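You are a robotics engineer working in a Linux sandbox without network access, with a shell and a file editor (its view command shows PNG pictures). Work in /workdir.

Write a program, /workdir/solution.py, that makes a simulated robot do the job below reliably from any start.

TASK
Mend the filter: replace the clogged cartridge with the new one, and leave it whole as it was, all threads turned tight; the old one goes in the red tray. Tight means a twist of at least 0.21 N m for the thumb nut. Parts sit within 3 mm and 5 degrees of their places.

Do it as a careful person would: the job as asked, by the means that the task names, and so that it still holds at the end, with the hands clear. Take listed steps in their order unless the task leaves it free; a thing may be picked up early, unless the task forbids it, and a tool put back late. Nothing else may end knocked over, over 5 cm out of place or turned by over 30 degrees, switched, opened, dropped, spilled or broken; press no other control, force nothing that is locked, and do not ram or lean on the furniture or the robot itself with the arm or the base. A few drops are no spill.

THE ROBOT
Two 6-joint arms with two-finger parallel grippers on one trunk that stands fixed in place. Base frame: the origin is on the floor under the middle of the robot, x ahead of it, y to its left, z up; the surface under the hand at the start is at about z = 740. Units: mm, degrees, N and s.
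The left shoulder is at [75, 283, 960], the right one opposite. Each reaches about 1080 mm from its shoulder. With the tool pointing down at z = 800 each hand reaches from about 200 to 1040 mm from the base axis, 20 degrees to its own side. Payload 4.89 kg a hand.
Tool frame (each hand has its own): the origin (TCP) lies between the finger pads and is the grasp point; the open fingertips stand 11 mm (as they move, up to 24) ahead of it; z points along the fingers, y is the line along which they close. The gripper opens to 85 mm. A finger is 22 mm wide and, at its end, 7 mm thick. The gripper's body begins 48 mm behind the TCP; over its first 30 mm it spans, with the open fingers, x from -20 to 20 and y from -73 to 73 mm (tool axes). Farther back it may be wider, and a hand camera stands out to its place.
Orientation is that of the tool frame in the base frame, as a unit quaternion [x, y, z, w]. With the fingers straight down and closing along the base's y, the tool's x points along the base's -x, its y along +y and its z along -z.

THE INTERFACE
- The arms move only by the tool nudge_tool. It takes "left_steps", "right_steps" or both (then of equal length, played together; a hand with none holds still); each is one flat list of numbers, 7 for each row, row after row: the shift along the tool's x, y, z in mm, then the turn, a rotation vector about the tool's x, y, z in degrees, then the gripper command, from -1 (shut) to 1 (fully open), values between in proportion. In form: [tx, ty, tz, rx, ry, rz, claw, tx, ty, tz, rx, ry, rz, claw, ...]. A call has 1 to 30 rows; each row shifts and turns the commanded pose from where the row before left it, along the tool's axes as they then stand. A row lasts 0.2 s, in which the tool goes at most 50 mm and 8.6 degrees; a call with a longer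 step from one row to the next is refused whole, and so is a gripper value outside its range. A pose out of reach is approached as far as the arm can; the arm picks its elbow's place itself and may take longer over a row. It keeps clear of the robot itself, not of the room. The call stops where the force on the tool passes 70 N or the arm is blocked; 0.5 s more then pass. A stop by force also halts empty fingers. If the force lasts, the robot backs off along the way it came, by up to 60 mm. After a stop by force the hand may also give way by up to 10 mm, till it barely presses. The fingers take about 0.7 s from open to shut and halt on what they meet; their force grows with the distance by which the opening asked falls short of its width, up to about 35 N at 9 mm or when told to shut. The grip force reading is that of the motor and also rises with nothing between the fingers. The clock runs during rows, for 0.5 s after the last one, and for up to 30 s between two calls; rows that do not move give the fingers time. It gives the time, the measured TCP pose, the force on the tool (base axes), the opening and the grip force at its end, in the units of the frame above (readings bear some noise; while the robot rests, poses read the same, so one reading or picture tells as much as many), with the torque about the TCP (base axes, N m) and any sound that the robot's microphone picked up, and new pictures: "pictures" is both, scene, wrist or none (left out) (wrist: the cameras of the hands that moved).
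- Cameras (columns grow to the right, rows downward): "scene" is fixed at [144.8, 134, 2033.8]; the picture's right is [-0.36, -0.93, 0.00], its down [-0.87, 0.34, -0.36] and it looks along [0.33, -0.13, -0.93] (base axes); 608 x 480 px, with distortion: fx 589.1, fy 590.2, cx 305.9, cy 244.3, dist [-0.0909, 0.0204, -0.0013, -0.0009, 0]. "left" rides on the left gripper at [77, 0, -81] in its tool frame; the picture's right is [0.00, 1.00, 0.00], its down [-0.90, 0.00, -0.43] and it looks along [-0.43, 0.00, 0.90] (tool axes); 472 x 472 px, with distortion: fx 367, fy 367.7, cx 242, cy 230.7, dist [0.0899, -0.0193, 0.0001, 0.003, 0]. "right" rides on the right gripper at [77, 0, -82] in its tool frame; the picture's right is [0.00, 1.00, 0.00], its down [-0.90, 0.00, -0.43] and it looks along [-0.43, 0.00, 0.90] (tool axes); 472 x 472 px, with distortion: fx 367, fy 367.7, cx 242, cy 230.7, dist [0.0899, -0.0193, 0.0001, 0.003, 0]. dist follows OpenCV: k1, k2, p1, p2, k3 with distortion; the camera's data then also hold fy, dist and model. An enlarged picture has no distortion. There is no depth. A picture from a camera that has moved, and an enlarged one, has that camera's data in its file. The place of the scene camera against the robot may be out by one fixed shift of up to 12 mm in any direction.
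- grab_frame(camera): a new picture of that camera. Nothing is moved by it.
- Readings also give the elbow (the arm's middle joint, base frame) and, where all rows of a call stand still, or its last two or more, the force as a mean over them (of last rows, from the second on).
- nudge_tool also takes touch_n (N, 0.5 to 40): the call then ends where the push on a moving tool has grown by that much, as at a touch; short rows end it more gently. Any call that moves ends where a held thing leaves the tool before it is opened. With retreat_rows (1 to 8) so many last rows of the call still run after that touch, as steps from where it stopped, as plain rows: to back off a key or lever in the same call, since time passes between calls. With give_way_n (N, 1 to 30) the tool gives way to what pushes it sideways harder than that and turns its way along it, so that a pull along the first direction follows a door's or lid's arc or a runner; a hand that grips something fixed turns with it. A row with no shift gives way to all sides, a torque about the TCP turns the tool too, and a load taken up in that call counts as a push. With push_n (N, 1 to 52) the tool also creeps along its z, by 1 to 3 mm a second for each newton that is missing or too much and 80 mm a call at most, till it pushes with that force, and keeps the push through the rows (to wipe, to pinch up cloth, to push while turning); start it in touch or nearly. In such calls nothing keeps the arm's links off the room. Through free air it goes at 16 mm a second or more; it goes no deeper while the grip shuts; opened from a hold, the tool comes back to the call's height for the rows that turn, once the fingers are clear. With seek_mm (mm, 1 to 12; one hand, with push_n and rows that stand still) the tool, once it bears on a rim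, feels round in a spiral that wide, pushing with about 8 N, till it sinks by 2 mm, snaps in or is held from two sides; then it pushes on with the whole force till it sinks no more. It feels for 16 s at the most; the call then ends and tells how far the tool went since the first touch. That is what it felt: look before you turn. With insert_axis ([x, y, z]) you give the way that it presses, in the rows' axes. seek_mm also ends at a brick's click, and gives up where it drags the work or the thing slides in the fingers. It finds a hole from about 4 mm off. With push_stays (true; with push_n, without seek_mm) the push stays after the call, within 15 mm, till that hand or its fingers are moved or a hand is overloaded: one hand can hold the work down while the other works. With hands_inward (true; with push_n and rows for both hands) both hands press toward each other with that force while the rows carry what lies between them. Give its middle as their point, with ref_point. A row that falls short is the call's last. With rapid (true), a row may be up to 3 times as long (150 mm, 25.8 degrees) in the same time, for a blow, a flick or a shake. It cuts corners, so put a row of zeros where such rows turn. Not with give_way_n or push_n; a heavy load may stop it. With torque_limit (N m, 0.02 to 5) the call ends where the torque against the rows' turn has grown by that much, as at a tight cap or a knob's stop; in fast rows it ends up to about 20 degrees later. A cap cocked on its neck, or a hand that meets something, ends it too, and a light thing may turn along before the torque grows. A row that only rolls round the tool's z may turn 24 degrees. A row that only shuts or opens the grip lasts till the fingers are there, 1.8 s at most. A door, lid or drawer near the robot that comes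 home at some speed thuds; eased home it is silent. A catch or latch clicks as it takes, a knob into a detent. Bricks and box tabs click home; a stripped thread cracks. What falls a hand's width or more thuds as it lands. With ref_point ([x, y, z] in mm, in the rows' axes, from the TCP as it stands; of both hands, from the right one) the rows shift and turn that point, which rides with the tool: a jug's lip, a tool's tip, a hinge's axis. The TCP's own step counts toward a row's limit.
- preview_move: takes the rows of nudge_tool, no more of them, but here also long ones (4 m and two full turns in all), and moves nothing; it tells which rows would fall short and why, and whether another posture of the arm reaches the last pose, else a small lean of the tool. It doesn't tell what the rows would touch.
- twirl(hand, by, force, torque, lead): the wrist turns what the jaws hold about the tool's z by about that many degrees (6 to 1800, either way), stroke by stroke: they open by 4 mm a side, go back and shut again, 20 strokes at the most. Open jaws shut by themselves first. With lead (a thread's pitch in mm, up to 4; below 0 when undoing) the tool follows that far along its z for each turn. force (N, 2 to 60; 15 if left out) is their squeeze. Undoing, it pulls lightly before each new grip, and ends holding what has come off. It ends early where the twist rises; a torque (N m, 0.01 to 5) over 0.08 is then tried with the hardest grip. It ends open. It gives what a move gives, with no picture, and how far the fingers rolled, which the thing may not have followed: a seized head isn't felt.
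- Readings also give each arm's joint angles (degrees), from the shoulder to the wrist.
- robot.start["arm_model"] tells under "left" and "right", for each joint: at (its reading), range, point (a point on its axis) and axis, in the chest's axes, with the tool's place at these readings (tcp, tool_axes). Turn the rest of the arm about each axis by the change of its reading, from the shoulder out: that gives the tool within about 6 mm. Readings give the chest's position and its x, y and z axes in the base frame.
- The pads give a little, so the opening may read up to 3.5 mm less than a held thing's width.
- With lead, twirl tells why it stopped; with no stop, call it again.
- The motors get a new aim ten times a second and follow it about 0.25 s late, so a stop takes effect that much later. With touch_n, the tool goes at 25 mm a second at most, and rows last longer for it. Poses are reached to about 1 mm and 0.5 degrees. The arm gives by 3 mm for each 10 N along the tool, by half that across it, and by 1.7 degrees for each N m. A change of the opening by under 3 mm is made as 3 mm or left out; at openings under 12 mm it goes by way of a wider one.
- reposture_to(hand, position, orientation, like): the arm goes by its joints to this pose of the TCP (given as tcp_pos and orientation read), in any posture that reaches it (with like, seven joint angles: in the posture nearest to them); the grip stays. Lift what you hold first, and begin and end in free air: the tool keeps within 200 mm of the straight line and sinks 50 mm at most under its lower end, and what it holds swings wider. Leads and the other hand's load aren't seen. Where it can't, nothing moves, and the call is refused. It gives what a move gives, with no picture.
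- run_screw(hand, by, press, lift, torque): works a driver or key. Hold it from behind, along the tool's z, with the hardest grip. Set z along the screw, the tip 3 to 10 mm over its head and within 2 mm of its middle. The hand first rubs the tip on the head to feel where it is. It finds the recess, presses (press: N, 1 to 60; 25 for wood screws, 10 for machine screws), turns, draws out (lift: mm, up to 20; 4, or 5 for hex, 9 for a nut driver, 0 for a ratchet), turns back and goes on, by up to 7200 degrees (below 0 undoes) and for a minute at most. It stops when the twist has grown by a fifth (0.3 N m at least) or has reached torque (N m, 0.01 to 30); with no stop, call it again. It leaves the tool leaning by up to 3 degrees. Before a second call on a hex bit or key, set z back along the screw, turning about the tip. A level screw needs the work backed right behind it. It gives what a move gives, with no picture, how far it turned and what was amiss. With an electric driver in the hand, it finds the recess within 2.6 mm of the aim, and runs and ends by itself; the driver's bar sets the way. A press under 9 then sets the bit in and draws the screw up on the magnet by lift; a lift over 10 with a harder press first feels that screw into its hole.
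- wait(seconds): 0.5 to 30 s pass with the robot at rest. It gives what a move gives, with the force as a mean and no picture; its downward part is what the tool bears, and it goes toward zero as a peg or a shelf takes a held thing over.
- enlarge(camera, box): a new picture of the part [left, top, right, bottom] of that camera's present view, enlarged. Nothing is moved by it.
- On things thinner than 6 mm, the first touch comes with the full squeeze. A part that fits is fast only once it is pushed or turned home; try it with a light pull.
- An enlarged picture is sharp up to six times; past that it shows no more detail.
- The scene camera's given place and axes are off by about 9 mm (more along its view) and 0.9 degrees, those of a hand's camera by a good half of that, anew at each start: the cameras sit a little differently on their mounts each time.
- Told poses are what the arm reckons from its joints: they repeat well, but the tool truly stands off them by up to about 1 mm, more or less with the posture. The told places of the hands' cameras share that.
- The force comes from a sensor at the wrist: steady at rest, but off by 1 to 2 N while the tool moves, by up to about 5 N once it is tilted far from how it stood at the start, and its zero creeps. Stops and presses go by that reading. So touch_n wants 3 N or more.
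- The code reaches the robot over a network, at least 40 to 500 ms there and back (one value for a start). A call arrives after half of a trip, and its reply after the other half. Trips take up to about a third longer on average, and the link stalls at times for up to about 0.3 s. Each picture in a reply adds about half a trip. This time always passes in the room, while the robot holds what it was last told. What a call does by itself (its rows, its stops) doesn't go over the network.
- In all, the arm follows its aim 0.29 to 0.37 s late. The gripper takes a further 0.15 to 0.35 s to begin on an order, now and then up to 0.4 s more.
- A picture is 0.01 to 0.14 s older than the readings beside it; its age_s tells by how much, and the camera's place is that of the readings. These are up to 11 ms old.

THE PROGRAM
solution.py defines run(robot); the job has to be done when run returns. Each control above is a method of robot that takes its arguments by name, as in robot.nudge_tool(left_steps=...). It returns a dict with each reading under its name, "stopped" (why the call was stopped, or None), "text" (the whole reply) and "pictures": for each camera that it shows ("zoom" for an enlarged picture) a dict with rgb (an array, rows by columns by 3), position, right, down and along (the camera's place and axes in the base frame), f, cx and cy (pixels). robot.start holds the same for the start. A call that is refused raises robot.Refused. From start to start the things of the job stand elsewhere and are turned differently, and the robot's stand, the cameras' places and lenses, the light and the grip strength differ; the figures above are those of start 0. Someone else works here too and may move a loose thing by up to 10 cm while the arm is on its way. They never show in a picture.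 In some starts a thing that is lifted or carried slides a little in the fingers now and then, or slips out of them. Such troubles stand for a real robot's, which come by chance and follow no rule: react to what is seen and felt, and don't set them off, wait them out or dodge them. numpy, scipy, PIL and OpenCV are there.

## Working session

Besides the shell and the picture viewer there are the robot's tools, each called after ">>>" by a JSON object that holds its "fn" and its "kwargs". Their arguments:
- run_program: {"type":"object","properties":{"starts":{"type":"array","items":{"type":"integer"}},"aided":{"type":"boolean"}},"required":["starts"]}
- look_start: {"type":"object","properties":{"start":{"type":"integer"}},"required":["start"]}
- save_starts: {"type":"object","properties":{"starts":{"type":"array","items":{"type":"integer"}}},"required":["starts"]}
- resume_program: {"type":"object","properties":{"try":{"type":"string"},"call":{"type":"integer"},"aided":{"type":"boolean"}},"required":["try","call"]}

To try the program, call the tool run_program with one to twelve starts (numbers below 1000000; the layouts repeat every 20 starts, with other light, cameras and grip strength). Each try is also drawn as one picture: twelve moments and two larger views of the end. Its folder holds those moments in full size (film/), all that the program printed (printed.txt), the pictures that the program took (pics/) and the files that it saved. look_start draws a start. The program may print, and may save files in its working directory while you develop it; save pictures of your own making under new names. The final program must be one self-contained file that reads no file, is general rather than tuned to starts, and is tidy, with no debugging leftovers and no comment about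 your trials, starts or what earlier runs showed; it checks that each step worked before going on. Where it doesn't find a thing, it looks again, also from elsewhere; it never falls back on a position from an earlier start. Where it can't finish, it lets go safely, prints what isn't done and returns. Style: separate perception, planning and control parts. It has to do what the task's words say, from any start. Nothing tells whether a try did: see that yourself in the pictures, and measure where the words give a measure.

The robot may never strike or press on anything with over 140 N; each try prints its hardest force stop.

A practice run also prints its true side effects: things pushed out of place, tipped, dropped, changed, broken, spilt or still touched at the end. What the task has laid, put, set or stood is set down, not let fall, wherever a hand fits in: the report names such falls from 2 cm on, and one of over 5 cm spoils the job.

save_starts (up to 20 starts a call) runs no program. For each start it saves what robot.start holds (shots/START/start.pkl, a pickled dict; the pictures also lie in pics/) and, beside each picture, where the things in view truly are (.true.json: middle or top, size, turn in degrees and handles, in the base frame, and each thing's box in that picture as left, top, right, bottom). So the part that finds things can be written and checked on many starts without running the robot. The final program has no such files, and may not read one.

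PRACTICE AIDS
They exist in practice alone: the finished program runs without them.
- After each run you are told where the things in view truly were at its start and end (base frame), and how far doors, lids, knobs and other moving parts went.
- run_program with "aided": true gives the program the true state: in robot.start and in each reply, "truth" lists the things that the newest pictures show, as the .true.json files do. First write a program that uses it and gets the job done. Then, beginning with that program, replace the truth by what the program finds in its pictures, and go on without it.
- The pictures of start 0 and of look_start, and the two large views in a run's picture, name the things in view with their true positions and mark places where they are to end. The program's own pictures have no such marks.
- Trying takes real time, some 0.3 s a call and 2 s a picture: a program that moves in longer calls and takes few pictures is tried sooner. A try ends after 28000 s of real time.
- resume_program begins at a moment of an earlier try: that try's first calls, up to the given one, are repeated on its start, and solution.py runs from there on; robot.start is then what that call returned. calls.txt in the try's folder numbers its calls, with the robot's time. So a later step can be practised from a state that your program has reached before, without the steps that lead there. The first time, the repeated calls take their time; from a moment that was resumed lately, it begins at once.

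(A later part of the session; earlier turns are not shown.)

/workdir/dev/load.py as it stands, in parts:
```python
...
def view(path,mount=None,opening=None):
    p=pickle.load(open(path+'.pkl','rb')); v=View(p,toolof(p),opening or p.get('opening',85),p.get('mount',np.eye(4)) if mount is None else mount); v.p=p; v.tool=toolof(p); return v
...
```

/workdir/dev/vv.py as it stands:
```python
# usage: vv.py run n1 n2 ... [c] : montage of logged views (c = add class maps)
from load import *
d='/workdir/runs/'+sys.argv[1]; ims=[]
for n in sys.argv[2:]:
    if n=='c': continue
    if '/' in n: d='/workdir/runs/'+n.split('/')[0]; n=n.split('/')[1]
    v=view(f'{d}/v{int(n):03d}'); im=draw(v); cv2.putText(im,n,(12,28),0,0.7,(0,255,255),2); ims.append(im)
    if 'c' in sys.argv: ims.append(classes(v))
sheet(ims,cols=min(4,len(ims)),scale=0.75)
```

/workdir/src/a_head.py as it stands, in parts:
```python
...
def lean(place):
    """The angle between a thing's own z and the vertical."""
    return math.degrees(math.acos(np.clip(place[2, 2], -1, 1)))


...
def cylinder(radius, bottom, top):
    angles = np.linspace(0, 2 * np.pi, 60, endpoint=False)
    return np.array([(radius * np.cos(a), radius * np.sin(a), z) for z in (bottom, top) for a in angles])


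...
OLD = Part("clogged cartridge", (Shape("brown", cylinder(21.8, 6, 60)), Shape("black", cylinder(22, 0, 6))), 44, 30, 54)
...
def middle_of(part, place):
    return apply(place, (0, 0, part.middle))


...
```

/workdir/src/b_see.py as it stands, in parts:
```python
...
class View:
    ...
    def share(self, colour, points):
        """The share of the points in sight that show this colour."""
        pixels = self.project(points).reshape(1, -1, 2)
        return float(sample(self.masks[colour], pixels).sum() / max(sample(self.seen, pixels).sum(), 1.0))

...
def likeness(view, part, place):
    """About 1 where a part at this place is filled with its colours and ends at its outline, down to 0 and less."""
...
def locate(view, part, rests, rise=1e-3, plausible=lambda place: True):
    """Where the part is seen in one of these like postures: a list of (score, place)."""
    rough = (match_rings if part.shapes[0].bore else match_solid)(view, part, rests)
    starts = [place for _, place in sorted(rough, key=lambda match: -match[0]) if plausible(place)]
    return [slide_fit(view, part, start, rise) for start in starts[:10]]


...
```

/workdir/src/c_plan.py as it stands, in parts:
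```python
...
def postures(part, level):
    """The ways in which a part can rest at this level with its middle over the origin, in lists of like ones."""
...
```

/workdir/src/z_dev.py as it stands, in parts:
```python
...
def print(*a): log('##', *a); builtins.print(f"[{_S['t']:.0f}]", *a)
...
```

```bash
cd /workdir; for s in 12 13 15 16 17 18 0 2; do echo "=== $s"; grep -h "DROP \|## " runs/016_start$s/log.txt | cut -c1-170; done
```

```text
=== 12
DROP thumb nut from [-41, -170, 93] -> [([0, 60, 129], 0), ([-41, -171, 8], 0)]
## The thumb nut: DROPPED.
## HANDLED thumb nut
## HANDLED thumb nut
DROP clamp bar from [-60, -125, 157] -> [([-87, -88, 6], 0)]
## The clamp bar: DROPPED.
## The clamp bar has to be brought into the open or stood up.
## The clamp bar: the fingers missed it.
## HANDLED clamp bar
DROP lid from [-131, -31, 156] -> [([-182, 11, 11], 0)]
## The lid: DROPPED.
## HANDLED lid
DROP sleeve from [38, -160, 158] -> [([31, -330, 40], 0)]
## The sleeve: DROPPED.
## The sleeve: it isn't where it was seen.
## The sleeve: it isn't where it was seen.
## The sleeve: it isn't where it was seen.
## The sleeve: it isn't where it was seen.
## The sleeve: the sleeve isn't seen anywhere.
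## FAILED the sleeve couldn't be handled
DROP clogged cartridge from [64, -186, 158] -> [([37, -215, 22], 90)]
## The clogged cartridge: DROPPED.
## The clogged cartridge: it isn't where it was seen.
## The clogged cartridge: it isn't where it was seen.
## The clogged cartridge: it isn't where it was seen.
## The clogged cartridge: it isn't where it was seen.
## The clogged cartridge: it isn't where it was seen.
## FAILED the clogged cartridge couldn't be handled
DROP new cartridge from [58, 37, 157] -> [([121, 76, 30], 0)]
## The new cartridge: DROPPED.
## HANDLED new cartridge
## The filter is mended.
=== 13
DROP thumb nut from [-1, -60, 153] -> [([0, 60, 129], 0), ([0, -60, 136], 0)]
## The thumb nut: DROPPED.
## HANDLED thumb nut
DROP thumb nut from [-109, -120, 80] -> [([-109, -120, 8], 0), ([-41, -170, 8], 0)]
## The thumb nut: DROPPED.
## HANDLED thumb nut
DROP clamp bar from [-51, -103, 157] -> [([-171, -62, 6], 180)]
## The clamp bar: DROPPED.
## The clamp bar has to be brought into the open or stood up.
## The clamp bar: the hand met something on its way down.
## The clamp bar: it isn't where it was seen.
## The clamp bar: it isn't where it was seen.
## The clamp bar: it isn't where it was seen.
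## The clamp bar: it isn't where it was seen.
## FAILED the clamp bar couldn't be handled
DROP lid from [-60, -130, 157] -> [([-448, 121, -683], 180)]
## The lid: DROPPED.
## The lid: the lid isn't seen anywhere.
## The lid: the fingers missed it.
## The lid: the lid isn't seen anywhere.
## The lid: the fingers missed it.
## The lid: the lid isn't seen anywhere.
## FAILED the lid couldn't be handled
DROP sleeve from [0, 1, 157] -> [([-1, 0, 58], 0)]
## The sleeve: DROPPED.
## HANDLED sleeve
DROP clogged cartridge from [50, -138, 158] -> [([146, 19, 22], 90)]
## The clogged cartridge: DROPPED.
## The clogged cartridge has to be brought into the open or stood up.
## The clogged cartridge: it isn't where it was seen.
## The clogged cartridge has to be brought into the open or stood up.
## HANDLED clogged cartridge
## The new cartridge: the fingers missed it.
DROP new cartridge from [48, 104, 157] -> [([-33, 183, 30], 180)]
## The new cartridge: DROPPED.
## The new cartridge has to be brought into the open or stood up.
## HANDLED new cartridge
## The filter is mended.
=== 15
## HANDLED thumb nut
DROP thumb nut from [18, -38, 160] -> []
## The thumb nut: DROPPED.
## The thumb nut: the arm doesn't get there.
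## The thumb nut: the arm doesn't get there.
## The thumb nut: the arm doesn't get there.
## The thumb nut: the arm doesn't get there.
## The thumb nut: the arm doesn't get there.
## FAILED the thumb nut couldn't be handled
DROP clamp bar from [-130, -131, 106] -> []
## The clamp bar: DROPPED.
## HANDLED clamp bar
DROP lid from [-31, -90, 158] -> []
## The lid: DROPPED.
## The lid: the lid isn't seen anywhere.
## The lid: the fingers missed it.
## The lid: the lid isn't seen anywhere.
## The lid: the fingers missed it.
## The lid: the lid isn't seen anywhere.
## FAILED the lid couldn't be handled
DROP sleeve from [-23, -68, 159] -> []
## The sleeve: DROPPED.
## HANDLED sleeve
DROP clogged cartridge from [0, 0, 41] -> []
## The clogged cartridge: DROPPED.
## HANDLED clogged cartridge
DROP new cartridge from [-123, 26, 88] -> []
## The new cartridge: DROPPED.
## HANDLED new cartridge
## The filter is mended.
=== 16
DROP thumb nut from [-15, -102, 159] -> [([0, 60, 129], 0), ([-672, -241, -725], 90)]
## The thumb nut: DROPPED.
## The thumb nut: it isn't where it was seen.
## The thumb nut: it isn't where it was seen.
## The thumb nut: it isn't where it was seen.
## The thumb nut: it isn't where it was seen.
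## The thumb nut: it isn't where it was seen.
## FAILED the thumb nut couldn't be handled
DROP thumb nut from [-8, 11, 158] -> [([-386, 102, -686], 0)]
## The thumb nut: DROPPED.
## The thumb nut: it isn't where it was seen.
## The thumb nut: it isn't where it was seen.
## The thumb nut: the thumb nut isn't seen anywhere.
## The thumb nut: the fingers don't find it on its stud.
## The thumb nut: it isn't where it was seen.
## FAILED the thumb nut couldn't be handled
DROP clamp bar from [-24, -62, 158] -> [([-103, -7, 6], 180)]
## The clamp bar: DROPPED.
## The clamp bar has to be brought into the open or stood up.
## The clamp bar: it slipped out of the fingers.
## HANDLED clamp bar
DROP lid from [0, -98, 157] -> [([-2, 16, 108], 173)]
## The lid: DROPPED.
## The lid: the lid isn't seen anywhere.
## HANDLED lid
DROP sleeve from [-129, -69, 157] -> [([-34, -216, 28], 90)]
## The sleeve: DROPPED.
## The sleeve has to be brought into the open or stood up.
## HANDLED sleeve
DROP clogged cartridge from [0, 0, 92] -> [([0, 0, 52], 0)]
## The clogged cartridge: DROPPED.
## The clogged cartridge: the hand met something on its way down.
## HANDLED clogged cartridge
DROP new cartridge from [-24, 173, 157] -> [([81, 171, 22], 90)]
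## The new cartridge: DROPPED.
## The new cartridge has to be brought into the open or stood up.
## HANDLED new cartridge
## The filter is mended.
=== 17
DROP thumb nut from [-32, -133, 159] -> []
## The thumb nut: DROPPED.
## The thumb nut has to be brought into the open or stood up.
## The thumb nut: it isn't where it was seen.
## The thumb nut has to be brought into the open or stood up.
## HANDLED thumb nut
DROP thumb nut from [40, -171, 159] -> [([38, -155, 8], 0), ([-49, -170, 8], 0)]
## The thumb nut: DROPPED.
## HANDLED thumb nut
## HANDLED clamp bar
DROP lid from [-70, -201, 157] -> [([-51, -136, 11], 0)]
## The lid: DROPPED.
## HANDLED lid
DROP sleeve from [-18, -73, 157] -> [([15, 2, 96], 30)]
## The sleeve: DROPPED.
## The sleeve: the sleeve isn't seen anywhere.
## The sleeve: the hand met something over the filter.
## The sleeve: the hand met something over the filter.
## The sleeve: the hand met something over the filter.
## HANDLED sleeve
DROP clogged cartridge from [74, -209, 156] -> [([71, -95, 22], 90)]
## The clogged cartridge: DROPPED.
## The clogged cartridge: it isn't where it was seen.
## The clogged cartridge has to be brought into the open or stood up.
## The clogged cartridge: it isn't where it was seen.
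## The clogged cartridge: it isn't where it was seen.
## The clogged cartridge: it isn't where it was seen.
## The clogged cartridge: it isn't where it was seen.
## FAILED the clogged cartridge couldn't be handled
DROP new cartridge from [14, 117, 157] -> [([-19, 193, 22], 90)]
## The new cartridge: DROPPED.
## The new cartridge has to be brought into the open or stood up.
## The new cartridge has to be brought into the open or stood up.
## HANDLED new cartridge
## The filter is mended.
=== 18
DROP thumb nut from [-41, -150, 159] -> []
## The thumb nut: DROPPED.
## The thumb nut has to be brought into the open or stood up.
## HANDLED thumb nut
DROP thumb nut from [9, 6, 159] -> [([6, 42, 130], 0), ([-49, -170, 8], 0)]
## The thumb nut: DROPPED.
## HANDLED thumb nut
DROP clamp bar from [-130, -131, 106] -> [([-128, -132, 6], 0)]
## The clamp bar: DROPPED.
## HANDLED clamp bar
DROP lid from [-69, -201, 157] -> [([-54, -111, 18], 17)]
## The lid: DROPPED.
## HANDLED lid
DROP sleeve from [-121, 18, 80] -> [([-356, -15, -652], 65)]
## The sleeve: DROPPED.
## The sleeve: the sleeve isn't seen anywhere.
## The sleeve: the fingers missed it.
## The sleeve: the sleeve isn't seen anywhere.
## The sleeve: the fingers missed it.
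## The sleeve: the sleeve isn't seen anywhere.
## FAILED the sleeve couldn't be handled
DROP clogged cartridge from [56, -163, 157] -> [([37, -129, 30], 0)]
## The clogged cartridge: DROPPED.
## HANDLED clogged cartridge
DROP new cartridge from [-127, 178, 156] -> [([-281, 251, 30], 180)]
## The new cartridge: DROPPED.
## The new cartridge has to be brought into the open or stood up.
## HANDLED new cartridge
## The filter is mended.
=== 0
DROP thumb nut from [-28, -137, 159] -> [([-1, 61, 128], 0), ([-48, -124, 7], 180)]
## The thumb nut: DROPPED.
## The thumb nut has to be brought into the open or stood up.
## HANDLED thumb nut
DROP thumb nut from [-46, -17, 159] -> [([-130, 18, 7], 180), ([-40, -170, 7], 0)]
## The thumb nut: DROPPED.
## The thumb nut has to be brought into the open or stood up.
## HANDLED thumb nut
DROP clamp bar from [-55, -130, 157] -> [([-113, -97, 13], 90)]
## The clamp bar: DROPPED.
## The clamp bar has to be brought into the open or stood up.
## HANDLED clamp bar
DROP lid from [-130, -20, 81] -> [([-127, -6, 10], 0)]
## The lid: DROPPED.
## The lid: the arm was held up.
## The lid: the arm was held up.
## HANDLED lid
DROP sleeve from [0, 0, 124] -> [([0, 2, 57], 0)]
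## The sleeve: DROPPED.
## HANDLED sleeve
DROP clogged cartridge from [0, -1, 156] -> [([-116, -55, 29], 180)]
## The clogged cartridge: DROPPED.
## The clogged cartridge has to be brought into the open or stood up.
## The clogged cartridge: the clogged cartridge isn't seen anywhere.
## The clogged cartridge: the fingers missed it.
## The clogged cartridge has to be brought into the open or stood up.
## The clogged cartridge: the clogged cartridge isn't seen anywhere.
## The clogged cartridge: the fingers missed it.
## The clogged cartridge has to be brought into the open or stood up.
## The clogged cartridge: it isn't where it was seen.
## FAILED the clogged cartridge couldn't be handled
DROP new cartridge from [-16, 181, 72] -> [([-15, 181, 31], 0)]
## The new cartridge: DROPPED.
## HANDLED new cartridge
## The filter is mended.
=== 2
## HANDLED thumb nut
DROP thumb nut from [-109, -121, 80] -> [([-68, -136, 8], 180), ([-39, -171, 8], 0)]
## The thumb nut: DROPPED.
## The thumb nut has to be brought into the open or stood up.
## The thumb nut: the fingers missed it.
## The thumb nut has to be brought into the open or stood up.
## HANDLED thumb nut
DROP clamp bar from [-100, -251, 158] -> [([-81, -206, 6], 0)]
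## The clamp bar: DROPPED.
## HANDLED clamp bar
DROP lid from [40, -159, 157] -> [([21, -190, 11], 180)]
## The lid: DROPPED.
## The lid: the lid isn't seen anywhere.
## The lid: the fingers missed it.
## The lid: the lid isn't seen anywhere.
## The lid: the fingers missed it.
## The lid: the lid isn't seen anywhere.
## FAILED the lid couldn't be handled
DROP sleeve from [-129, -10, 158] -> [([-328, 37, 21], 64)]
## The sleeve: DROPPED.
## The sleeve: the sleeve isn't seen anywhere.
## The sleeve: the fingers missed it.
## The sleeve: the sleeve isn't seen anywhere.
## The sleeve: the fingers missed it.
## The sleeve: the sleeve isn't seen anywhere.
## FAILED the sleeve couldn't be handled
DROP clogged cartridge from [1, -1, 108] -> [([0, -1, 52], 0)]
## The clogged cartridge: DROPPED.
## HANDLED clogged cartridge
DROP new cartridge from [0, 1, 115] -> [([0, -1, 52], 0)]
## The new cartridge: DROPPED.
## HANDLED new cartridge
## The filter is mended.
```

```bash
cd /workdir; awk '/DROP lid/{f=1} f' runs/016_start2/log.txt | grep -v "^    #" | head -30 | cut -c1-220; echo; awk '/DROP sleeve/{f=1} f' runs/016_start12/log.txt | grep -v "^    #" | head -40 | cut -c1-220
```

```text
DROP lid from [40, -159, 157] -> [([21, -190, 11], 180)]
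## The lid: DROPPED.
>> take lid
    VIEW v046 #339 fillid [554, -90, 751] tilt 180; thunut [494, -71, 748]
  = sight None
    VIEW v047 #342 fillid [554, -90, 751] tilt 180; thunut [494, -71, 748]
  = sight None
    VIEW v048 #345 fillid [554, -90, 751] tilt 180; thunut [494, -71, 748]
  = sight None
    VIEW v049 #348 fillid [554, -90, 751] tilt 180; thunut [494, -71, 748]; redtra [588, -200, 757]
  = sight None
    VIEW v050 #351 clesle [533, 100, 798]; clocar [533, 100, 792]
  = sight None
    VIEW v051 #354 clabar [433, -151, 746]
  = sight None
    VIEW v052 #357 clabar [433, -151, 746]
  = sight None
    VIEW v053 #360 
  = sight None
    VIEW v054 #363 thunut [343, 19, 748]
  = sight None
    VIEW v055 #366 thunut [343, 19, 748]
  = sight None
    preview right hand would fall short: row 2 (row 2: joint 3 at its end (1 is at the shoulder); short by 65.0 mm and 14.0 degrees; no clear posture reaches the last pose from here; it does with the tool turned 
    preview right hand would fall short: row 2 (row 2: joint 3 at its end (1 is at the shoulder); short by 45.0 mm and 9.0 degrees; no clear posture reaches the last pose from here; it does with the tool turned b
    VIEW v056 #371 
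  = sight None
    VIEW v057 #374 
  = sight None
    VIEW v058 #377 

DROP sleeve from [38, -160, 158] -> [([31, -330, 40], 0)]
## The sleeve: DROPPED.
>> take sleeve
    VIEW v044 #342 thunut [494, -170, 748]
  = sight [ 564.69 -329.04  742.1 ] z-axis [0. 0. 1.] yaw -0.0
  = choose_grasp yaw 90 tilt 0 width 58 open 74 plain True
    VIEW v045 #346 clesle [564, -330, 780]; redtra [588, -301, 757]
  = sight None
## The sleeve: it isn't where it was seen.
>> take sleeve
    VIEW v046 #350 clesle [564, -330, 780]; redtra [588, -301, 757]
  = sight None
    VIEW v047 #353 clesle [564, -330, 780]; redtra [588, -301, 757]
  = sight None
    VIEW v048 #356 clesle [564, -330, 780]; redtra [588, -301, 757]
  = sight None
    VIEW v049 #359 clesle [564, -330, 780]; redtra [588, -301, 757]
  = sight None
    VIEW v050 #362 clabar [413, -251, 746]
  = sight [ 564.61 -327.66  742.1 ] z-axis [0. 0. 1.] yaw 0.0
  = choose_grasp yaw 90 tilt 0 width 58 open 74 plain True
    VIEW v051 #366 clesle [564, -330, 780]; redtra [588, -301, 757]
  = sight None
## The sleeve: it isn't where it was seen.
>> take sleeve
    VIEW v052 #370 clesle [564, -330, 780]; redtra [588, -301, 757]
  = sight None
    VIEW v053 #373 clesle [564, -330, 780]; redtra [588, -301, 757]
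  = sight None
    VIEW v054 #376 clesle [564, -330, 780]; redtra [588, -301, 757]
  = sight None
    VIEW v055 #379 clesle [564, -330, 780]; redtra [588, -301, 757]
  = sight None
    VIEW v056 #382 clabar [413, -251, 746]
  = sight [ 564.28 -327.7   742.1 ] z-axis [0. 0. 1.] yaw 0.0
  = choose_grasp yaw 90 tilt 0 width 58 open 74 plain True
    VIEW v057 #386 clesle [564, -330, 780]; redtra [588, -301, 757]
  = sight None
## The sleeve: it isn't where it was seen.
>> take sleeve
```

```bash
cd /workdir/dev; python3 vv.py 016_start2 46 47 016_start12/44 45 c
```

```text
(no output)
```

View /workdir/v.png

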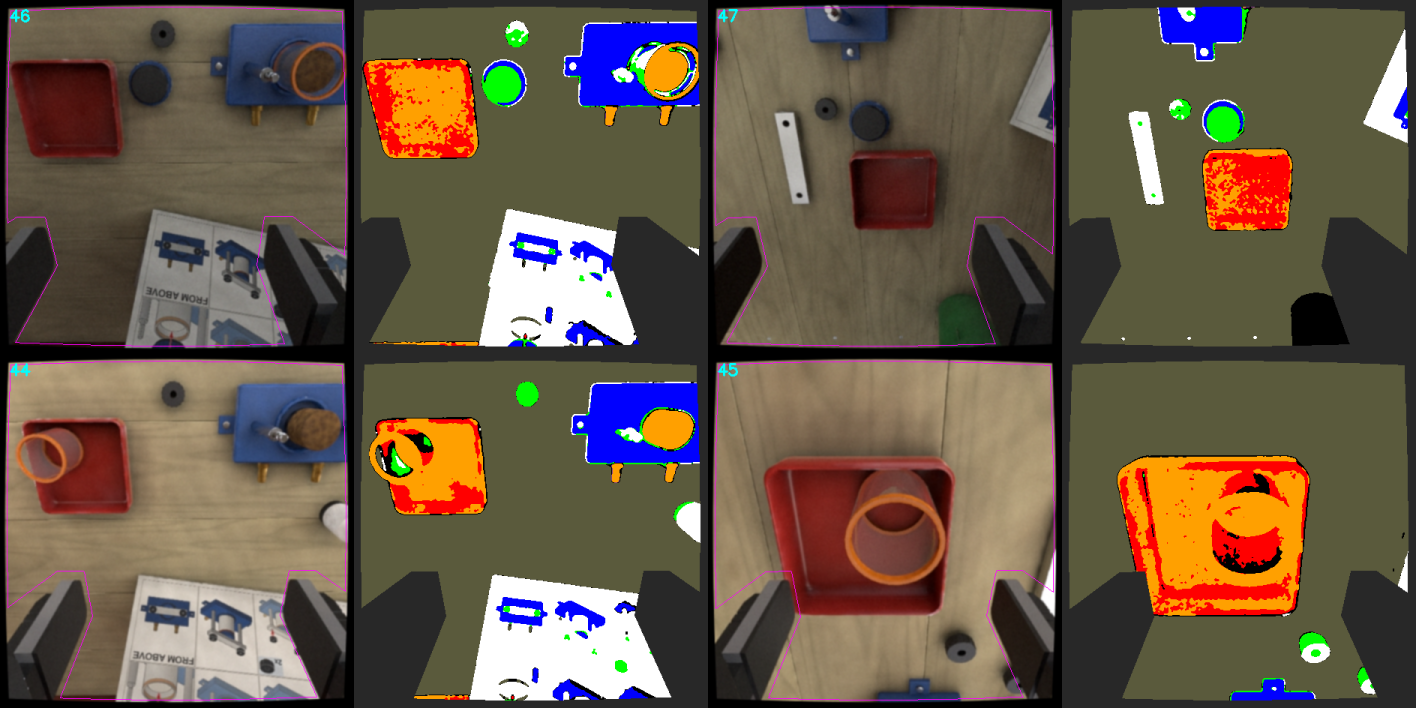

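```bash
cd /workdir; awk '/DROP clogged/{f=1} f' runs/016_start12/log.txt | grep -v "^    #" | head -16 | cut -c1-220; echo; awk '/DROP clamp/{f=1} f' runs/016_start13/log.txt | head -52 | cut -c1-220
```

```text
DROP clogged cartridge from [64, -186, 158] -> [([37, -215, 22], 90)]
## The clogged cartridge: DROPPED.
>> take clogged cartridge
    VIEW v092 #510 thunut [494, -170, 748]; clocar [570, -215, 762] tilt 90; redtra [588, -302, 757]
  = sight [ 563.58 -212.12  740.1 ] z-axis [0. 0. 1.] yaw 0.0
  = choose_grasp yaw 90 tilt 0 width 44 open 60 plain True
    VIEW v093 #514 clesle [564, -330, 780]; thunut [494, -170, 748]; clocar [570, -215, 762] tilt 90; redtra [588, -302, 757]
  = sight None
## The clogged cartridge: it isn't where it was seen.
>> take clogged cartridge
    VIEW v094 #518 clesle [564, -330, 780]; thunut [494, -170, 748]; clocar [570, -215, 762] tilt 90; redtra [588, -302, 757]
  = sight [ 563.52 -214.5   740.1 ] z-axis [0. 0. 1.] yaw 0.0
  = choose_grasp yaw 90 tilt 0 width 44 open 60 plain True
    VIEW v095 #522 clesle [564, -330, 780]; thunut [494, -170, 748]; clocar [570, -215, 762] tilt 90; redtra [588, -302, 757]
  = sight None
## The clogged cartridge: it isn't where it was seen.

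DROP clamp bar from [-51, -103, 157] -> [([-171, -62, 6], 180)]
    #222 t401 r [532.7 -53.4 922.2] yaw 90 tilt -0 w -65 d [0. 0. 0.] op 36.0 F [0.0, 0.6, -0.2] Mz 0.01  
## The clamp bar: DROPPED.
    #223 t402 r [532.7 -53.3 922.2] yaw 90 tilt -0 w -65 d [ 0.  -0.1  0. ] op 44.0 F [0.2, 0.8, 0.3] Mz 0.0  
>> take clamp bar
    #225 t403 r [532.8 -53.5 934.6] yaw 90 tilt -0 w -65 d [-0.1  0.1  0.1] op 44.0 F [-0.1, 0.3, 0.0] Mz 0.0  
    #226 t406 r [ 533.2  -53.4 1069.1] yaw -0 tilt 0 w 25 d [-0.5  0.   0.6] op 44.0 F [0.5, 0.4, -0.5] Mz -0.03  
    #227 t408 r [ 533.3  -53.4 1069. ] yaw 0 tilt 0 w 25 d [-0.1  0.   0.1] op 85.1 F [0.3, 0.4, -0.8] Mz -0.03  
    VIEW v026 #228 clesle [584, 50, 798]; fillid [585, 51, 837]; clabar [412, -12, 746] tilt 180; thunut [473, -70, 748]; thunut [542, -120, 748]; clocar [583, 50, 792]
  = sight [ 897.35 -221.82  753.7 ] z-axis [0.34 0.94 0.  ] yaw 160.3
  = choose_grasp yaw -20 tilt 0 width 12 open 28 plain False
    #230 t413 r [ 898.8 -218.   963.6] yaw -20 tilt 0 w 24 d [ 0.57  1.83 -0.7 ] op 85.1 F [-0.3, -0.2, 0.4] Mz -0.01  
    #231 t414 r [ 899.7 -216.1  963.1] yaw -20 tilt -0 w 24 d [-0.33 -0.07 -0.2 ] op 85.1 F [0.0, -0.1, 0.2] Mz 0.0  {'touch_n': 6}
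    VIEW v027 #232 
  = sight [ 893.45 -222.34  753.7 ] z-axis [0.35 0.94 0.  ] yaw 159.4
  = choose_grasp yaw -21 tilt 0 width 12 open 28 plain False
    #234 t418 r [ 899.5 -216.2  962.7] yaw -20 tilt -0 w 24 d [-0.13  0.03  0.2 ] op 27.5 F [-0.5, -0.1, -0.3] Mz -0.02  
## The clamp bar has to be brought into the open or stood up.
    #235 t419 r [ 895.2 -216.8  962.7] yaw -21 tilt 0 w 26 d [0.36 0.07 0.2 ] op 27.5 F [0.4, 0.1, 0.5] Mz 0.0  
    #236 t422 r [ 894.9 -216.4  918.1] yaw -21 tilt -0 w 26 d [0. 0. 0.] op 27.5 F [-0.5, 0.5, 0.3] Mz -0.02  the force on the tool changed by as muc {'touch_n': 6}
## The clamp bar: the hand met something on its way down.
>> take clamp bar
    preview right hand would fall short: row 1 (row 1: joint 3 at its end (1 is at the shoulder); short by 20.0 mm and 3.0 degrees; no clear posture reaches the last pose from here; it does with the tool turned b
    #239 t424 r [ 895.3 -216.4  934.5] yaw -21 tilt -0 w 26 d [-0.4  0.   0.2] op 27.5 F [0.0, 0.4, -0.1] Mz 0.0  
    #240 t425 r [ 894.7 -222.1 1029.9] yaw -0 tilt 0 w 4 d [-1.25 -0.24 -0.2 ] op 27.5 F [-0.7, 0.2, 0.1] Mz 0.0  
    #241 t427 r [ 894.6 -222.4 1030.1] yaw 0 tilt 0 w 4 d [ 0.1  0.3 -0.2] op 85.1 F [-0.2, 0.3, 0.3] Mz 0.0  
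    VIEW v028 #242 
  = sight None
    preview right hand would fall short: row 2 (row 2: joint 3 at its end (1 is at the shoulder); short by 9.0 mm and 19.0 degrees; no clear posture reaches the last pose from here; it does with the tool turned b
    #245 t433 r [ 893.4 -222.8 1029.9] yaw -90 tilt 0 w 94 d [ 0.05  0.46 -0.2 ] op 85.1 F [-0.3, -0.3, 0.1] Mz -0.01  
    VIEW v029 #246 
  = sight [ 853.65 -126.62  753.7 ] z-axis [ 0.96 -0.29  0.  ] yaw 73.0
  = choose_grasp yaw 73 tilt 0 width 12 open 28 plain False
    #248 t440 r [ 859.4 -128.1  962.7] yaw 73 tilt 0 w -62 d [-0.01 -0.28  0.2 ] op 85.1 F [0.7, -0.2, 0.3] Mz -0.01  
    #249 t441 r [ 859.4 -128.3  962.9] yaw 73 tilt -0 w -62 d [-0.01 -0.08  0.  ] op 85.1 F [0.7, -0.2, 0.2] Mz -0.01  {'touch_n': 6}
    VIEW v030 #250 
  = sight None
## The clamp bar: it isn't where it was seen.
>> take clamp bar
    #252 t447 r [ 854.2 -126.6 1069.8] yaw 0 tilt 0 w 11 d [-0.55 -0.02 -0.1 ] op 85.1 F [0.2, 0.3, 0.2] Mz -0.02  
    VIEW v031 #253 
  = sight None
    #255 t453 r [ 853.8 -126.7 1069.8] yaw -90 tilt 0 w 101 d [-0.15  0.08 -0.1 ] op 85.1 F [-0.2, 0.2, 0.2] Mz -0.02  
    VIEW v032 #256 
  = sight None
    #258 t461 r [ 853.7 -126.6 1069.5] yaw 90 tilt 0 w -79 d [-0.05 -0.02  0.2 ] op 85.1 F [-0.5, 0.6, 0.2] Mz -0.01  
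    VIEW v033 #259 
  = sight [ 849.6 -127.6  753.7] z-axis [ 0.96 -0.29  0.  ] yaw 72.9
  = choose_grasp yaw 73 tilt 0 width 12 open 28 plain False
    #261 t465 r [ 855.1 -129.   963.7] yaw 73 tilt 0 w -62 d [ 0.23 -0.37 -0.8 ] op 85.1 F [0.3, 0.2, 0.8] Mz -0.01  
    #262 t466 r [ 855.1 -129.4  963.3] yaw 73 tilt -0 w -62 d [ 0.23  0.03 -0.4 ] op 85.1 F [0.1, 0.1, 0.9] Mz -0.01  {'touch_n': 6}
    VIEW v034 #263 
```

```bash
cd /workdir/dev; python3 vv.py 016_start12 92 93 016_start13/26 27 c
```

```text
(no output)
```

View /workdir/v.png

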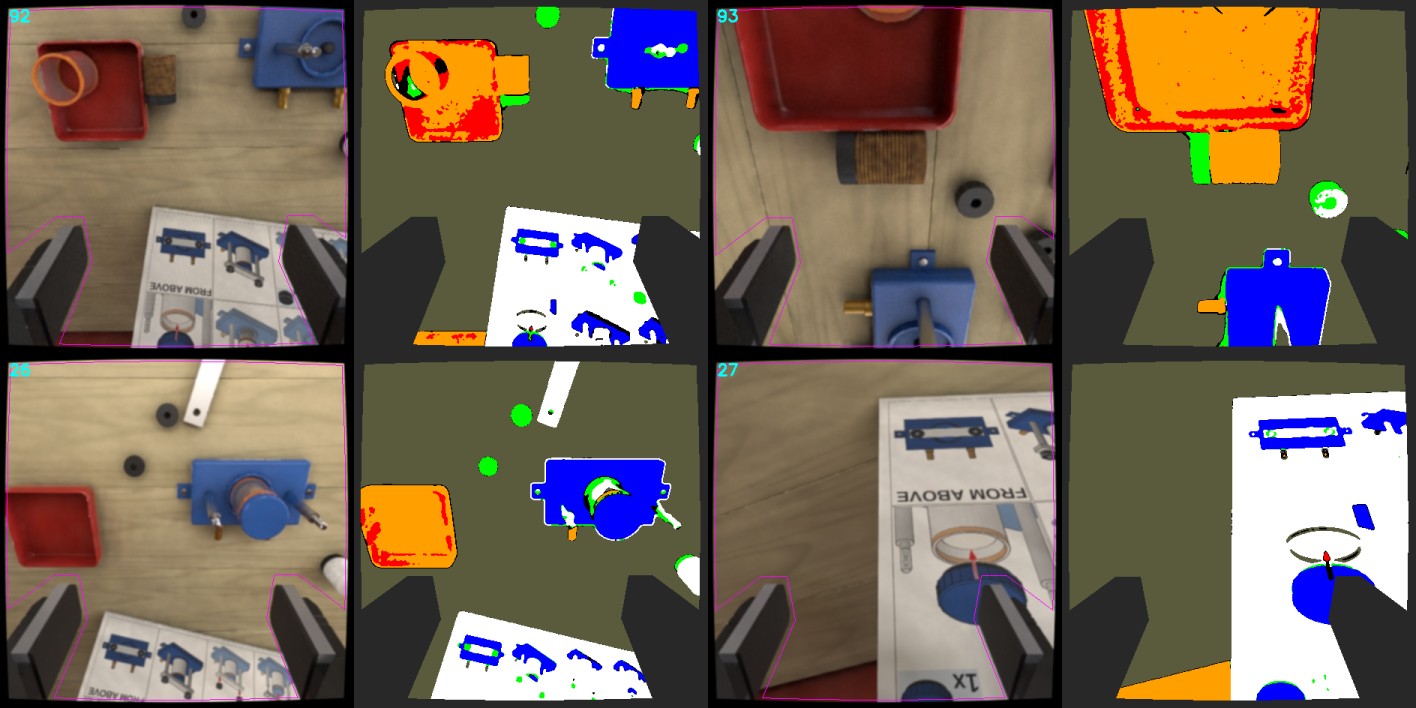

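```bash
cd /workdir; awk '/DROP thumb/{f=1} f' runs/016_start15/log.txt | head -24 | cut -c1-200; echo;  awk '/DROP lid/{f=1} f' runs/016_start15/log.txt | grep -v "^    #" | head -5 | cut -c1-200; echo; awk '/DROP clogged/{f=1} f' runs/016_start17/log.txt | grep -v "^    #" | head -50 | cut -c1-200
```

```text
DROP thumb nut from [18, -38, 160] -> []
    #164 t312 r [601.6 -39.1 926.7] yaw 151 tilt 0 w -127 d [0. 0. 0.] op 38.0 F [0.6, 0.2, -0.2] Mz 0.0  
## The thumb nut: DROPPED.
    #165 t314 r [601.6 -39.  926.7] yaw 151 tilt 0 w -127 d [ 0.  -0.1  0. ] op 46.0 F [0.5, 0.5, -0.2] Mz 0.0  
>> take thumb nut
    #167 t315 r [601.7 -39.1 934.8] yaw 151 tilt 0 w -127 d [-0.1  0.   0.5] op 46.0 F [0.2, 0.1, -0.3] Mz 0.0  
    #168 t320 r [ 601.2  -38.9 1070.3] yaw -0 tilt 0 w 24 d [ 0.4 -0.2  0. ] op 46.0 F [0.3, 0.4, -0.2] Mz -0.01  
    #169 t321 r [ 601.3  -38.9 1070.2] yaw -0 tilt -0 w 24 d [-0.1  0.   0.1] op 85.1 F [0.1, 0.1, -0.3] Mz -0.03  
    VIEW v020 #170 
  = sight [817.98  79.1  757.3 ] z-axis [ 0.  0. -1.] yaw -180.0
  = choose_grasp yaw 29 tilt -25 width 30 open 46 plain False
    #172 t326 r [799.   70.3 970.1] yaw 29 tilt 0 w -2 d [18.98  8.8  -6.6 ] op 85.1 F [0.2, 0.2, 0.2] Mz 0.0  
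    #173 t327 r [801.2  70.5 969.7] yaw 29 tilt 0 w -3 d [16.78  8.6  -6.2 ] op 85.1 F [0.1, -0.2, 0.5] Mz 0.02  
    #174 t328 r [802.4  71.1 968. ] yaw 29 tilt 0 w -3 d [15.58  8.   -4.5 ] op 85.1 F [0.2, -0.1, 0.4] Mz 0.01  
## The thumb nut: the arm doesn't get there.
>> take thumb nut
    preview right hand would fall short: row 1 (row 1: joint 3 at its end (1 is at the shoulder); short by 96.0 mm and 26.0 degrees; no clear posture reaches the last pose from here; it does with the 
    preview right hand would fall short: row 1 (row 1: joint 3 at its end (1 is at the shoulder); short by 61.0 mm and 26.0 degrees; no clear posture reaches the last pose from here; it does with the 
    preview right hand would fall short: row 1, 2 (row 1: joint 3 at its end (1 is at the shoulder); short by 45.0 mm and 50.0 degrees; no clear posture reaches the last pose from here; it does with t
    preview right hand would fall short: row 1, 2 (row 1: joint 3 at its end (1 is at the shoulder); short by 27.0 mm and 48.0 degrees; no clear posture reaches the last pose from here; it does with t
    preview right hand would fall short: row 1, 2 (row 1: joint 3 at its end (1 is at the shoulder); short by 46.0 mm and 27.0 degrees; no clear posture reaches the last pose from here; it does with t
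    preview right hand would fall short: row 1, 2 (row 1: joint 3 at its end (1 is at the shoulder); short by 29.0 mm and 26.0 degrees; no clear posture reaches the last pose from here; it does with t
    preview right hand would fall short: row 1 (row 1: joint 3 at its end (1 is at the shoulder); short by 107.0 mm and 26.0 degrees; no clear posture reaches the last pose from here; it does with the
    preview right hand would fall short: row 1 (row 1: joint 3 at its end (1 is at the shoulder); short by 73.0 mm and 24.0 degrees; no clear posture reaches the last pose from here; it does with the 

DROP lid from [-31, -90, 158] -> []
## The lid: DROPPED.
>> take lid
    VIEW v033 #298 
  = sight None

DROP clogged cartridge from [74, -209, 156] -> [([71, -95, 22], 90)]
## The clogged cartridge: DROPPED.
>> take clogged cartridge
    VIEW v091 #521 clesle [543, -271, 776]; thunut [608, -300, 748]; clocar [655, -196, 762] tilt 90; redtra [638, -400, 757]
  = sight None
    VIEW v092 #524 clesle [543, -271, 776]; thunut [608, -300, 748]; clocar [655, -196, 762] tilt 90; redtra [638, -400, 757]
  = sight None
    VIEW v093 #527 clesle [543, -271, 776]; thunut [608, -300, 748]; clocar [655, -196, 762] tilt 90; redtra [638, -400, 757]
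  = sight [ 645.51 -223.91  761.7 ] z-axis [0.36 0.93 0.  ] yaw 69.1
  = choose_grasp yaw -21 tilt 25 width 60 open 76 plain False
    VIEW v094 #531 thunut [608, -300, 748]; clocar [655, -196, 762] tilt 90
  = sight None
## The clogged cartridge: it isn't where it was seen.
>> take clogged cartridge
    VIEW v095 #535 clesle [543, -271, 776]; thunut [608, -300, 748]; clocar [655, -196, 762] tilt 90
  = sight None
    VIEW v096 #538 clesle [543, -271, 776]; thunut [608, -300, 748]; clocar [655, -196, 762] tilt 90
  = sight [ 657.87 -190.13  739.7 ] z-axis [0. 0. 1.] yaw 0.0
  = choose_grasp yaw 105 tilt 0 width 44 open 60 plain True
    VIEW v097 #542 thunut [608, -300, 748]; clocar [655, -196, 762] tilt 90
  = sight [ 645.46 -224.21  761.7 ] z-axis [0.36 0.93 0.  ] yaw 69.0
  = choose_grasp yaw -21 tilt 25 width 60 open 76 plain False
## The clogged cartridge has to be brought into the open or stood up.
    VIEW v098 #551 thunut [608, -300, 748]; clocar [655, -197, 762] tilt 90
  = gauge clogged cartridge was [ -7.39 -30.    17.74] now [ -7.09 -30.    17.88]
>> park clogged cartridge
    VIEW v099 #557 clocar [464, -82, 841] tilt 90
  = gauge clogged cartridge was [ -7.09 -30.    17.88] now [ -9.37 -30.    22.73]
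    VIEW v100 #560 clocar [464, -83, 762] tilt 90
  = gauge clogged cartridge was [ -9.37 -30.    22.73] now [ -9.15 -30.    22.27]
  = lower -3.0
    VIEW v101 #567 clocar [464, -81, 762] tilt 90
  = sight [494.9  -80.41 761.7 ] z-axis [-1.  0.  0.] yaw 179.7
  = choose_grasp yaw -0 tilt 0 width 44 open 60 plain False
    VIEW v102 #571 clocar [464, -81, 762] tilt 90
  = sight None
## The clogged cartridge: it isn't where it was seen.
>> take clogged cartridge
    VIEW v103 #575 clocar [464, -81, 762] tilt 90
  = sight [494.94 -80.54 761.7 ] z-axis [-1.  0.  0.] yaw 179.9
  = choose_grasp yaw -0 tilt 0 width 44 open 60 plain False
    VIEW v104 #579 clocar [464, -81, 762] tilt 90
  = sight None
## The clogged cartridge: it isn't where it was seen.
>> take clogged cartridge
    VIEW v105 #583 clocar [464, -81, 762] tilt 90
  = sight [494.94 -80.19 761.7 ] z-axis [-1. -0.  0.] yaw -179.9
  = choose_grasp yaw 0 tilt 0 width 44 open 60 plain False
    VIEW v106 #587 clocar [464, -81, 762] tilt 90
  = sight None
```

```bash
cd /workdir; awk '/DROP clogged/{f=1} f' runs/016_start0/log.txt | head -64 | cut -c1-190
```

```text
DROP clogged cartridge from [0, -1, 156] -> [([-116, -55, 29], 180)]
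    #517 t1077 r [583.2  48.6 949.9] yaw 90 tilt 0 w -59 d [0. 0. 0.] op 52.8 F [0.2, -0.2, -0.7] Mz 0.01  
## The clogged cartridge: DROPPED.
    #518 t1079 r [583.3  48.7 949.8] yaw 90 tilt 0 w -59 d [-0.1 -0.1  0.1] op 60.0 F [0.4, -0.2, -0.4] Mz 0.02  
>> take clogged cartridge
    #520 t1083 r [ 582.7   48.9 1070.9] yaw -0 tilt 0 w 31 d [ 0.5 -0.3 -0.3] op 60.0 F [0.4, 0.3, -0.4] Mz 0.01  
    #521 t1085 r [ 582.7   48.9 1070.8] yaw 0 tilt -0 w 31 d [0.  0.  0.1] op 84.9 F [0.2, 0.4, -0.5] Mz 0.01  
    VIEW v072 #522 clocar [468, -6, 770] tilt 180
  = sight None
    #524 t1091 r [ 582.7   49.  1071. ] yaw -90 tilt 0 w 121 d [ 0.5 -0.4 -0.4] op 84.9 F [0.1, -0.1, -0.3] Mz 0.01  
    VIEW v073 #525 clocar [468, -6, 770] tilt 180
  = sight None
    #527 t1100 r [ 582.9   48.9 1071.3] yaw 90 tilt 0 w -59 d [ 0.3 -0.3 -0.7] op 84.9 F [0.6, -0.4, 0.0] Mz 0.03  
    VIEW v074 #528 clocar [468, -6, 770] tilt 180
  = sight [469.19  -6.61 800.6 ] z-axis [ 0. -0. -1.] yaw 180.0
  = choose_grasp yaw 105 tilt 0 width 44 open 60 plain False
    #530 t1105 r [469.8  -7.  935.3] yaw 105 tilt -0 w -73 d [-0.61  0.39  0.3 ] op 84.9 F [1.1, 0.3, 0.0] Mz 0.03  
    #531 t1109 r [470.1  -6.5 869.9] yaw 105 tilt 0 w -73 d [-0.91 -0.11 -0.3 ] op 84.9 F [0.7, 0.2, 0.5] Mz 0.03  {'touch_n': 6}
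    VIEW v075 #532 fillid [433, 35, 751]; thunut [414, -91, 748]; clocar [468, -6, 770] tilt 180
  = sight [469.09  -6.83 800.6 ] z-axis [ 0. -0. -1.] yaw 180.0
  = choose_grasp yaw 105 tilt 0 width 44 open 60 plain False
    #534 t1114 r [469.8  -6.6 869.9] yaw 105 tilt 0 w -73 d [-0.61 -0.01 -0.3 ] op 60.0 F [0.1, -0.2, 0.3] Mz 0.03  
## The clogged cartridge has to be brought into the open or stood up.
    #536 t1116 r [469.8  -6.7 935.7] yaw 105 tilt 0 w -73 d [-0.61  0.09 -0.1 ] op 60.0 F [0.6, 0.2, -0.1] Mz 0.02  
    #537 t1120 r [ 495.2 -281.5 1070.5] yaw -0 tilt 0 w 1 d [-1.4   0.58  0.1 ] op 60.0 F [-0.1, 0.4, 0.2] Mz 0.02  
    #538 t1121 r [ 495.2 -281.3 1070.3] yaw 0 tilt 0 w 1 d [ 0.  -0.2  0.2] op 84.9 F [-0.3, 0.4, 0.0] Mz 0.02  
    VIEW v076 #539 clabar [473, -211, 746]
  = choose_turning_spot (array([ 513.8 , -410.92,  740.6 ]), -90)
    #542 t1126 r [ 469.2   -6.  1070.3] yaw 0 tilt 0 w 32 d [-0.11 -0.83  0.3 ] op 84.9 F [0.4, 0.3, 0.2] Mz 0.04  
    VIEW v077 #543 fillid [433, 35, 751]; thunut [414, -91, 748]; clocar [468, -6, 770] tilt 180
  = sight None
    #545 t1132 r [ 469.1   -7.7 1070.5] yaw -90 tilt 0 w 122 d [-0.01  0.87  0.1 ] op 84.9 F [0.7, 0.1, -0.3] Mz 0.02  
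    VIEW v078 #546 fillid [433, 35, 751]; thunut [414, -91, 748]; clocar [468, -6, 770] tilt 180
  = sight None
    #548 t1140 r [ 469.1   -7.7 1070.5] yaw 90 tilt 0 w -58 d [-0.01  0.87  0.1 ] op 84.9 F [0.5, 0.1, 0.6] Mz 0.02  
    VIEW v079 #549 fillid [433, 35, 751]; thunut [414, -91, 748]; clocar [468, -6, 770] tilt 180
  = sight None
    #551 t1147 r [ 370.5 -120.2 1069.7] yaw 0 tilt 0 w 26 d [-0.5  0.2  0.9] op 84.9 F [1.0, 0.4, 0.3] Mz 0.03  
    VIEW v080 #552 thunut [414, -91, 748]
  = sight None
    #554 t1153 r [ 370.4 -119.9 1070.8] yaw -90 tilt 0 w 116 d [-0.4 -0.1 -0.2] op 84.9 F [0.4, 0.2, -0.3] Mz 0.02  
    VIEW v081 #555 thunut [414, -91, 748]
  = sight None
    #557 t1159 r [ 579.7 -120.6 1070.8] yaw -0 tilt 0 w 17 d [ 0.3  0.6 -0.2] op 84.9 F [0.1, 0.0, -0.2] Mz 0.03  
    VIEW v082 #558 clesle [625, -109, 776]; thunut [544, -121, 748]
  = sight None
    #560 t1164 r [ 369.7  120.1 1070.4] yaw 0 tilt 0 w 48 d [ 0.3 -0.1  0.2] op 84.9 F [0.4, -0.6, -0.2] Mz 0.02  
    VIEW v083 #561 fillid [433, 35, 751]
  = sight None
    #563 t1171 r [ 370.2  120.2 1070.8] yaw 90 tilt 0 w -42 d [-0.2 -0.2 -0.2] op 84.9 F [0.7, 0.1, 0.3] Mz 0.03  
    VIEW v084 #564 fillid [433, 35, 751]
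  = sight None
    #566 t1177 r [ 579.7  118.8 1070.1] yaw -0 tilt 0 w 36 d [0.3 1.2 0.5] op 84.9 F [0.0, 0.1, -0.3] Mz 0.03  
    VIEW v085 #567 newcar [568, 231, 770]
  = sight None
    #569 t1182 r [ 781.  -119.  1070.8] yaw 0 tilt 0 w 12 d [-1.  -1.  -0.2] op 84.9 F [0.3, 0.3, -0.2] Mz 0.04  
    VIEW v086 #570 
  = sight None
    preview right hand would fall short: row 1 (row 1: joint 3 at its end (1 is at the shoulder); short by 90.0 mm and 0.0 degrees; no clear posture reaches the last pose from here; it does 
    preview right hand would fall short: row 1 (row 1: joint 3 at its end (1 is at the shoulder); short by 67.0 mm and 0.0 degrees; no clear posture reaches the last pose from here; it does 
    #574 t1189 r [ 369.7 -359.6 1070.8] yaw -0 tilt 0 w -14 d [ 0.3 -0.4 -0.2] op 84.9 F [0.5, 0.0, 0.2] Mz 0.03  
    VIEW v087 #575 
  = sight None
    #577 t1195 r [ 369.8 -359.5 1070.7] yaw -90 tilt 0 w 76 d [ 0.2 -0.5 -0.1] op 84.9 F [0.8, -0.3, 0.1] Mz 0.03  
```

```bash
cd /workdir/dev; python3 vv.py 016_start17 102 016_start0/77 016_start15/20 33 c
```

```text
(no output)
```

View /workdir/v.png

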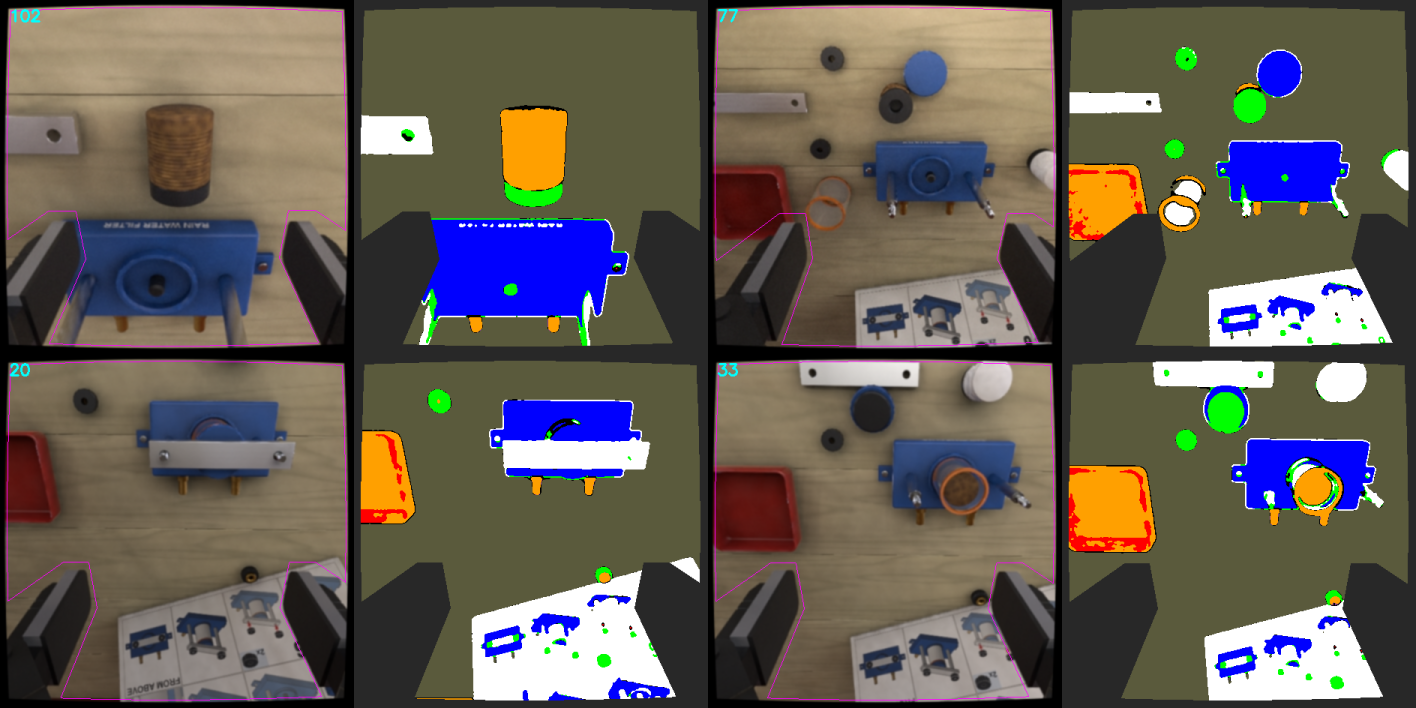

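```bash
cd /workdir/dev; cat > t4.py <<'EOF'
from load import *
for path,part in (('016_start17/v102',OLD),('016_start0/v077',OLD),('016_start0/v072',OLD),('016_start17/v094',OLD),('016_start17/v091',OLD)):
    v=view('/workdir/runs/'+path); print(path,[t for t in v.p['truth'] if t['name']==part.name])
    for rests in postures(part,740):
        for s,p in locate(v,part,rests)[:3]: print('   ',round(s,2),round(likeness(v,part,p),2),middle_of(part,p),round(lean(p)), round(v.share('bench',np.r_[middle_of(part,p)[:2],740]+cylinder(37,0,0)),2))
EOF
python3 t4.py
```

```text
016_start17/v102 [{'name': 'clogged cartridge', 'centre': [464.0, -81.0, 762.0], 'size': [44.0, 44.0, 60.0], 'yaw': -90.0, 'tilt': 90, 'foot_top_z': [739.0, 785.0]}]
    0.39 0.63 [457.03 -84.42 770.  ] 0 0.77
    0.09 0.05 [487.88 -82.61 770.  ] 0 0.77
    0.14 0.15 [461.43 -78.72 770.  ] 180 0.77
    0.14 0.17 [478.37 -81.82 770.  ] 180 0.55
    0.53 0.57 [463.51 -80.78 762.  ] 90 0.75
    0.59 0.79 [464.12 -80.82 762.  ] 90 0.75
    0.53 0.58 [463.48 -80.78 762.  ] 90 0.75
016_start0/v077 [{'name': 'clogged cartridge', 'centre': [468.0, -6.0, 770.0], 'size': [44.0, 44.0, 60.0], 'yaw': -21.0, 'tilt': 180, 'foot_top_z': [740.0, 800.0]}]
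    -0.03 -0.05 [475.56  -4.96 770.  ] 0 0.83
    0.52 0.81 [468.36  -6.05 770.  ] 180 0.68
    0.05 0.01 [472.5   -9.28 762.  ] 90 0.83
    0.06 0.08 [464.12  -3.18 762.  ] 90 0.58
    0.06 0.04 [471.1 -17.9 762. ] 90 0.72
016_start0/v072 [{'name': 'clogged cartridge', 'centre': [468.0, -6.0, 770.0], 'size': [44.0, 44.0, 60.0], 'yaw': -21.0, 'tilt': 180, 'foot_top_z': [740.0, 800.0]}]
    0.0 0.0 [466.9  -15.04 770.  ] 0 1.0
    0.08 0.0 [468.93  -6.37 770.  ] 180 1.0
016_start17/v094 [{'name': 'clogged cartridge', 'centre': [655.0, -196.0, 762.0], 'size': [44.0, 44.0, 60.0], 'yaw': 160.0, 'tilt': 90, 'foot_top_z': [735.0, 789.0]}]
    0.43 0.62 [ 652.31 -188.77  770.  ] 0 0.35
    0.14 0.04 [ 653.2 -188.9  770. ] 180 0.33
    0.1 0.1 [ 658.11 -212.31  770.  ] 180 0.68
    0.51 0.7 [ 656.57 -195.69  762.  ] 90 0.4
    0.49 0.61 [ 658.54 -190.56  762.  ] 90 0.38
    0.5 0.7 [ 656.57 -195.69  762.  ] 90 0.38
016_start17/v091 [{'name': 'clogged cartridge', 'centre': [655.0, -196.0, 762.0], 'size': [44.0, 44.0, 60.0], 'yaw': 160.0, 'tilt': 90, 'foot_top_z': [735.0, 789.0]}]
    0.57 0.7 [ 656.87 -195.35  770.  ] 0 0.65
    0.0 0.0 [ 606.94 -306.85  770.  ] 0 0.77
    0.24 0.05 [ 657.92 -192.39  770.  ] 180 0.63
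    0.16 0.33 [ 603.78 -310.55  770.  ] 180 0.73
    0.51 0.48 [ 658.91 -191.08  762.  ] 90 0.63
    0.52 0.69 [ 657.79 -193.65  762.  ] 90 0.63
    0.43 0.63 [ 654.3 -193.7  762. ] 90 0.63
```

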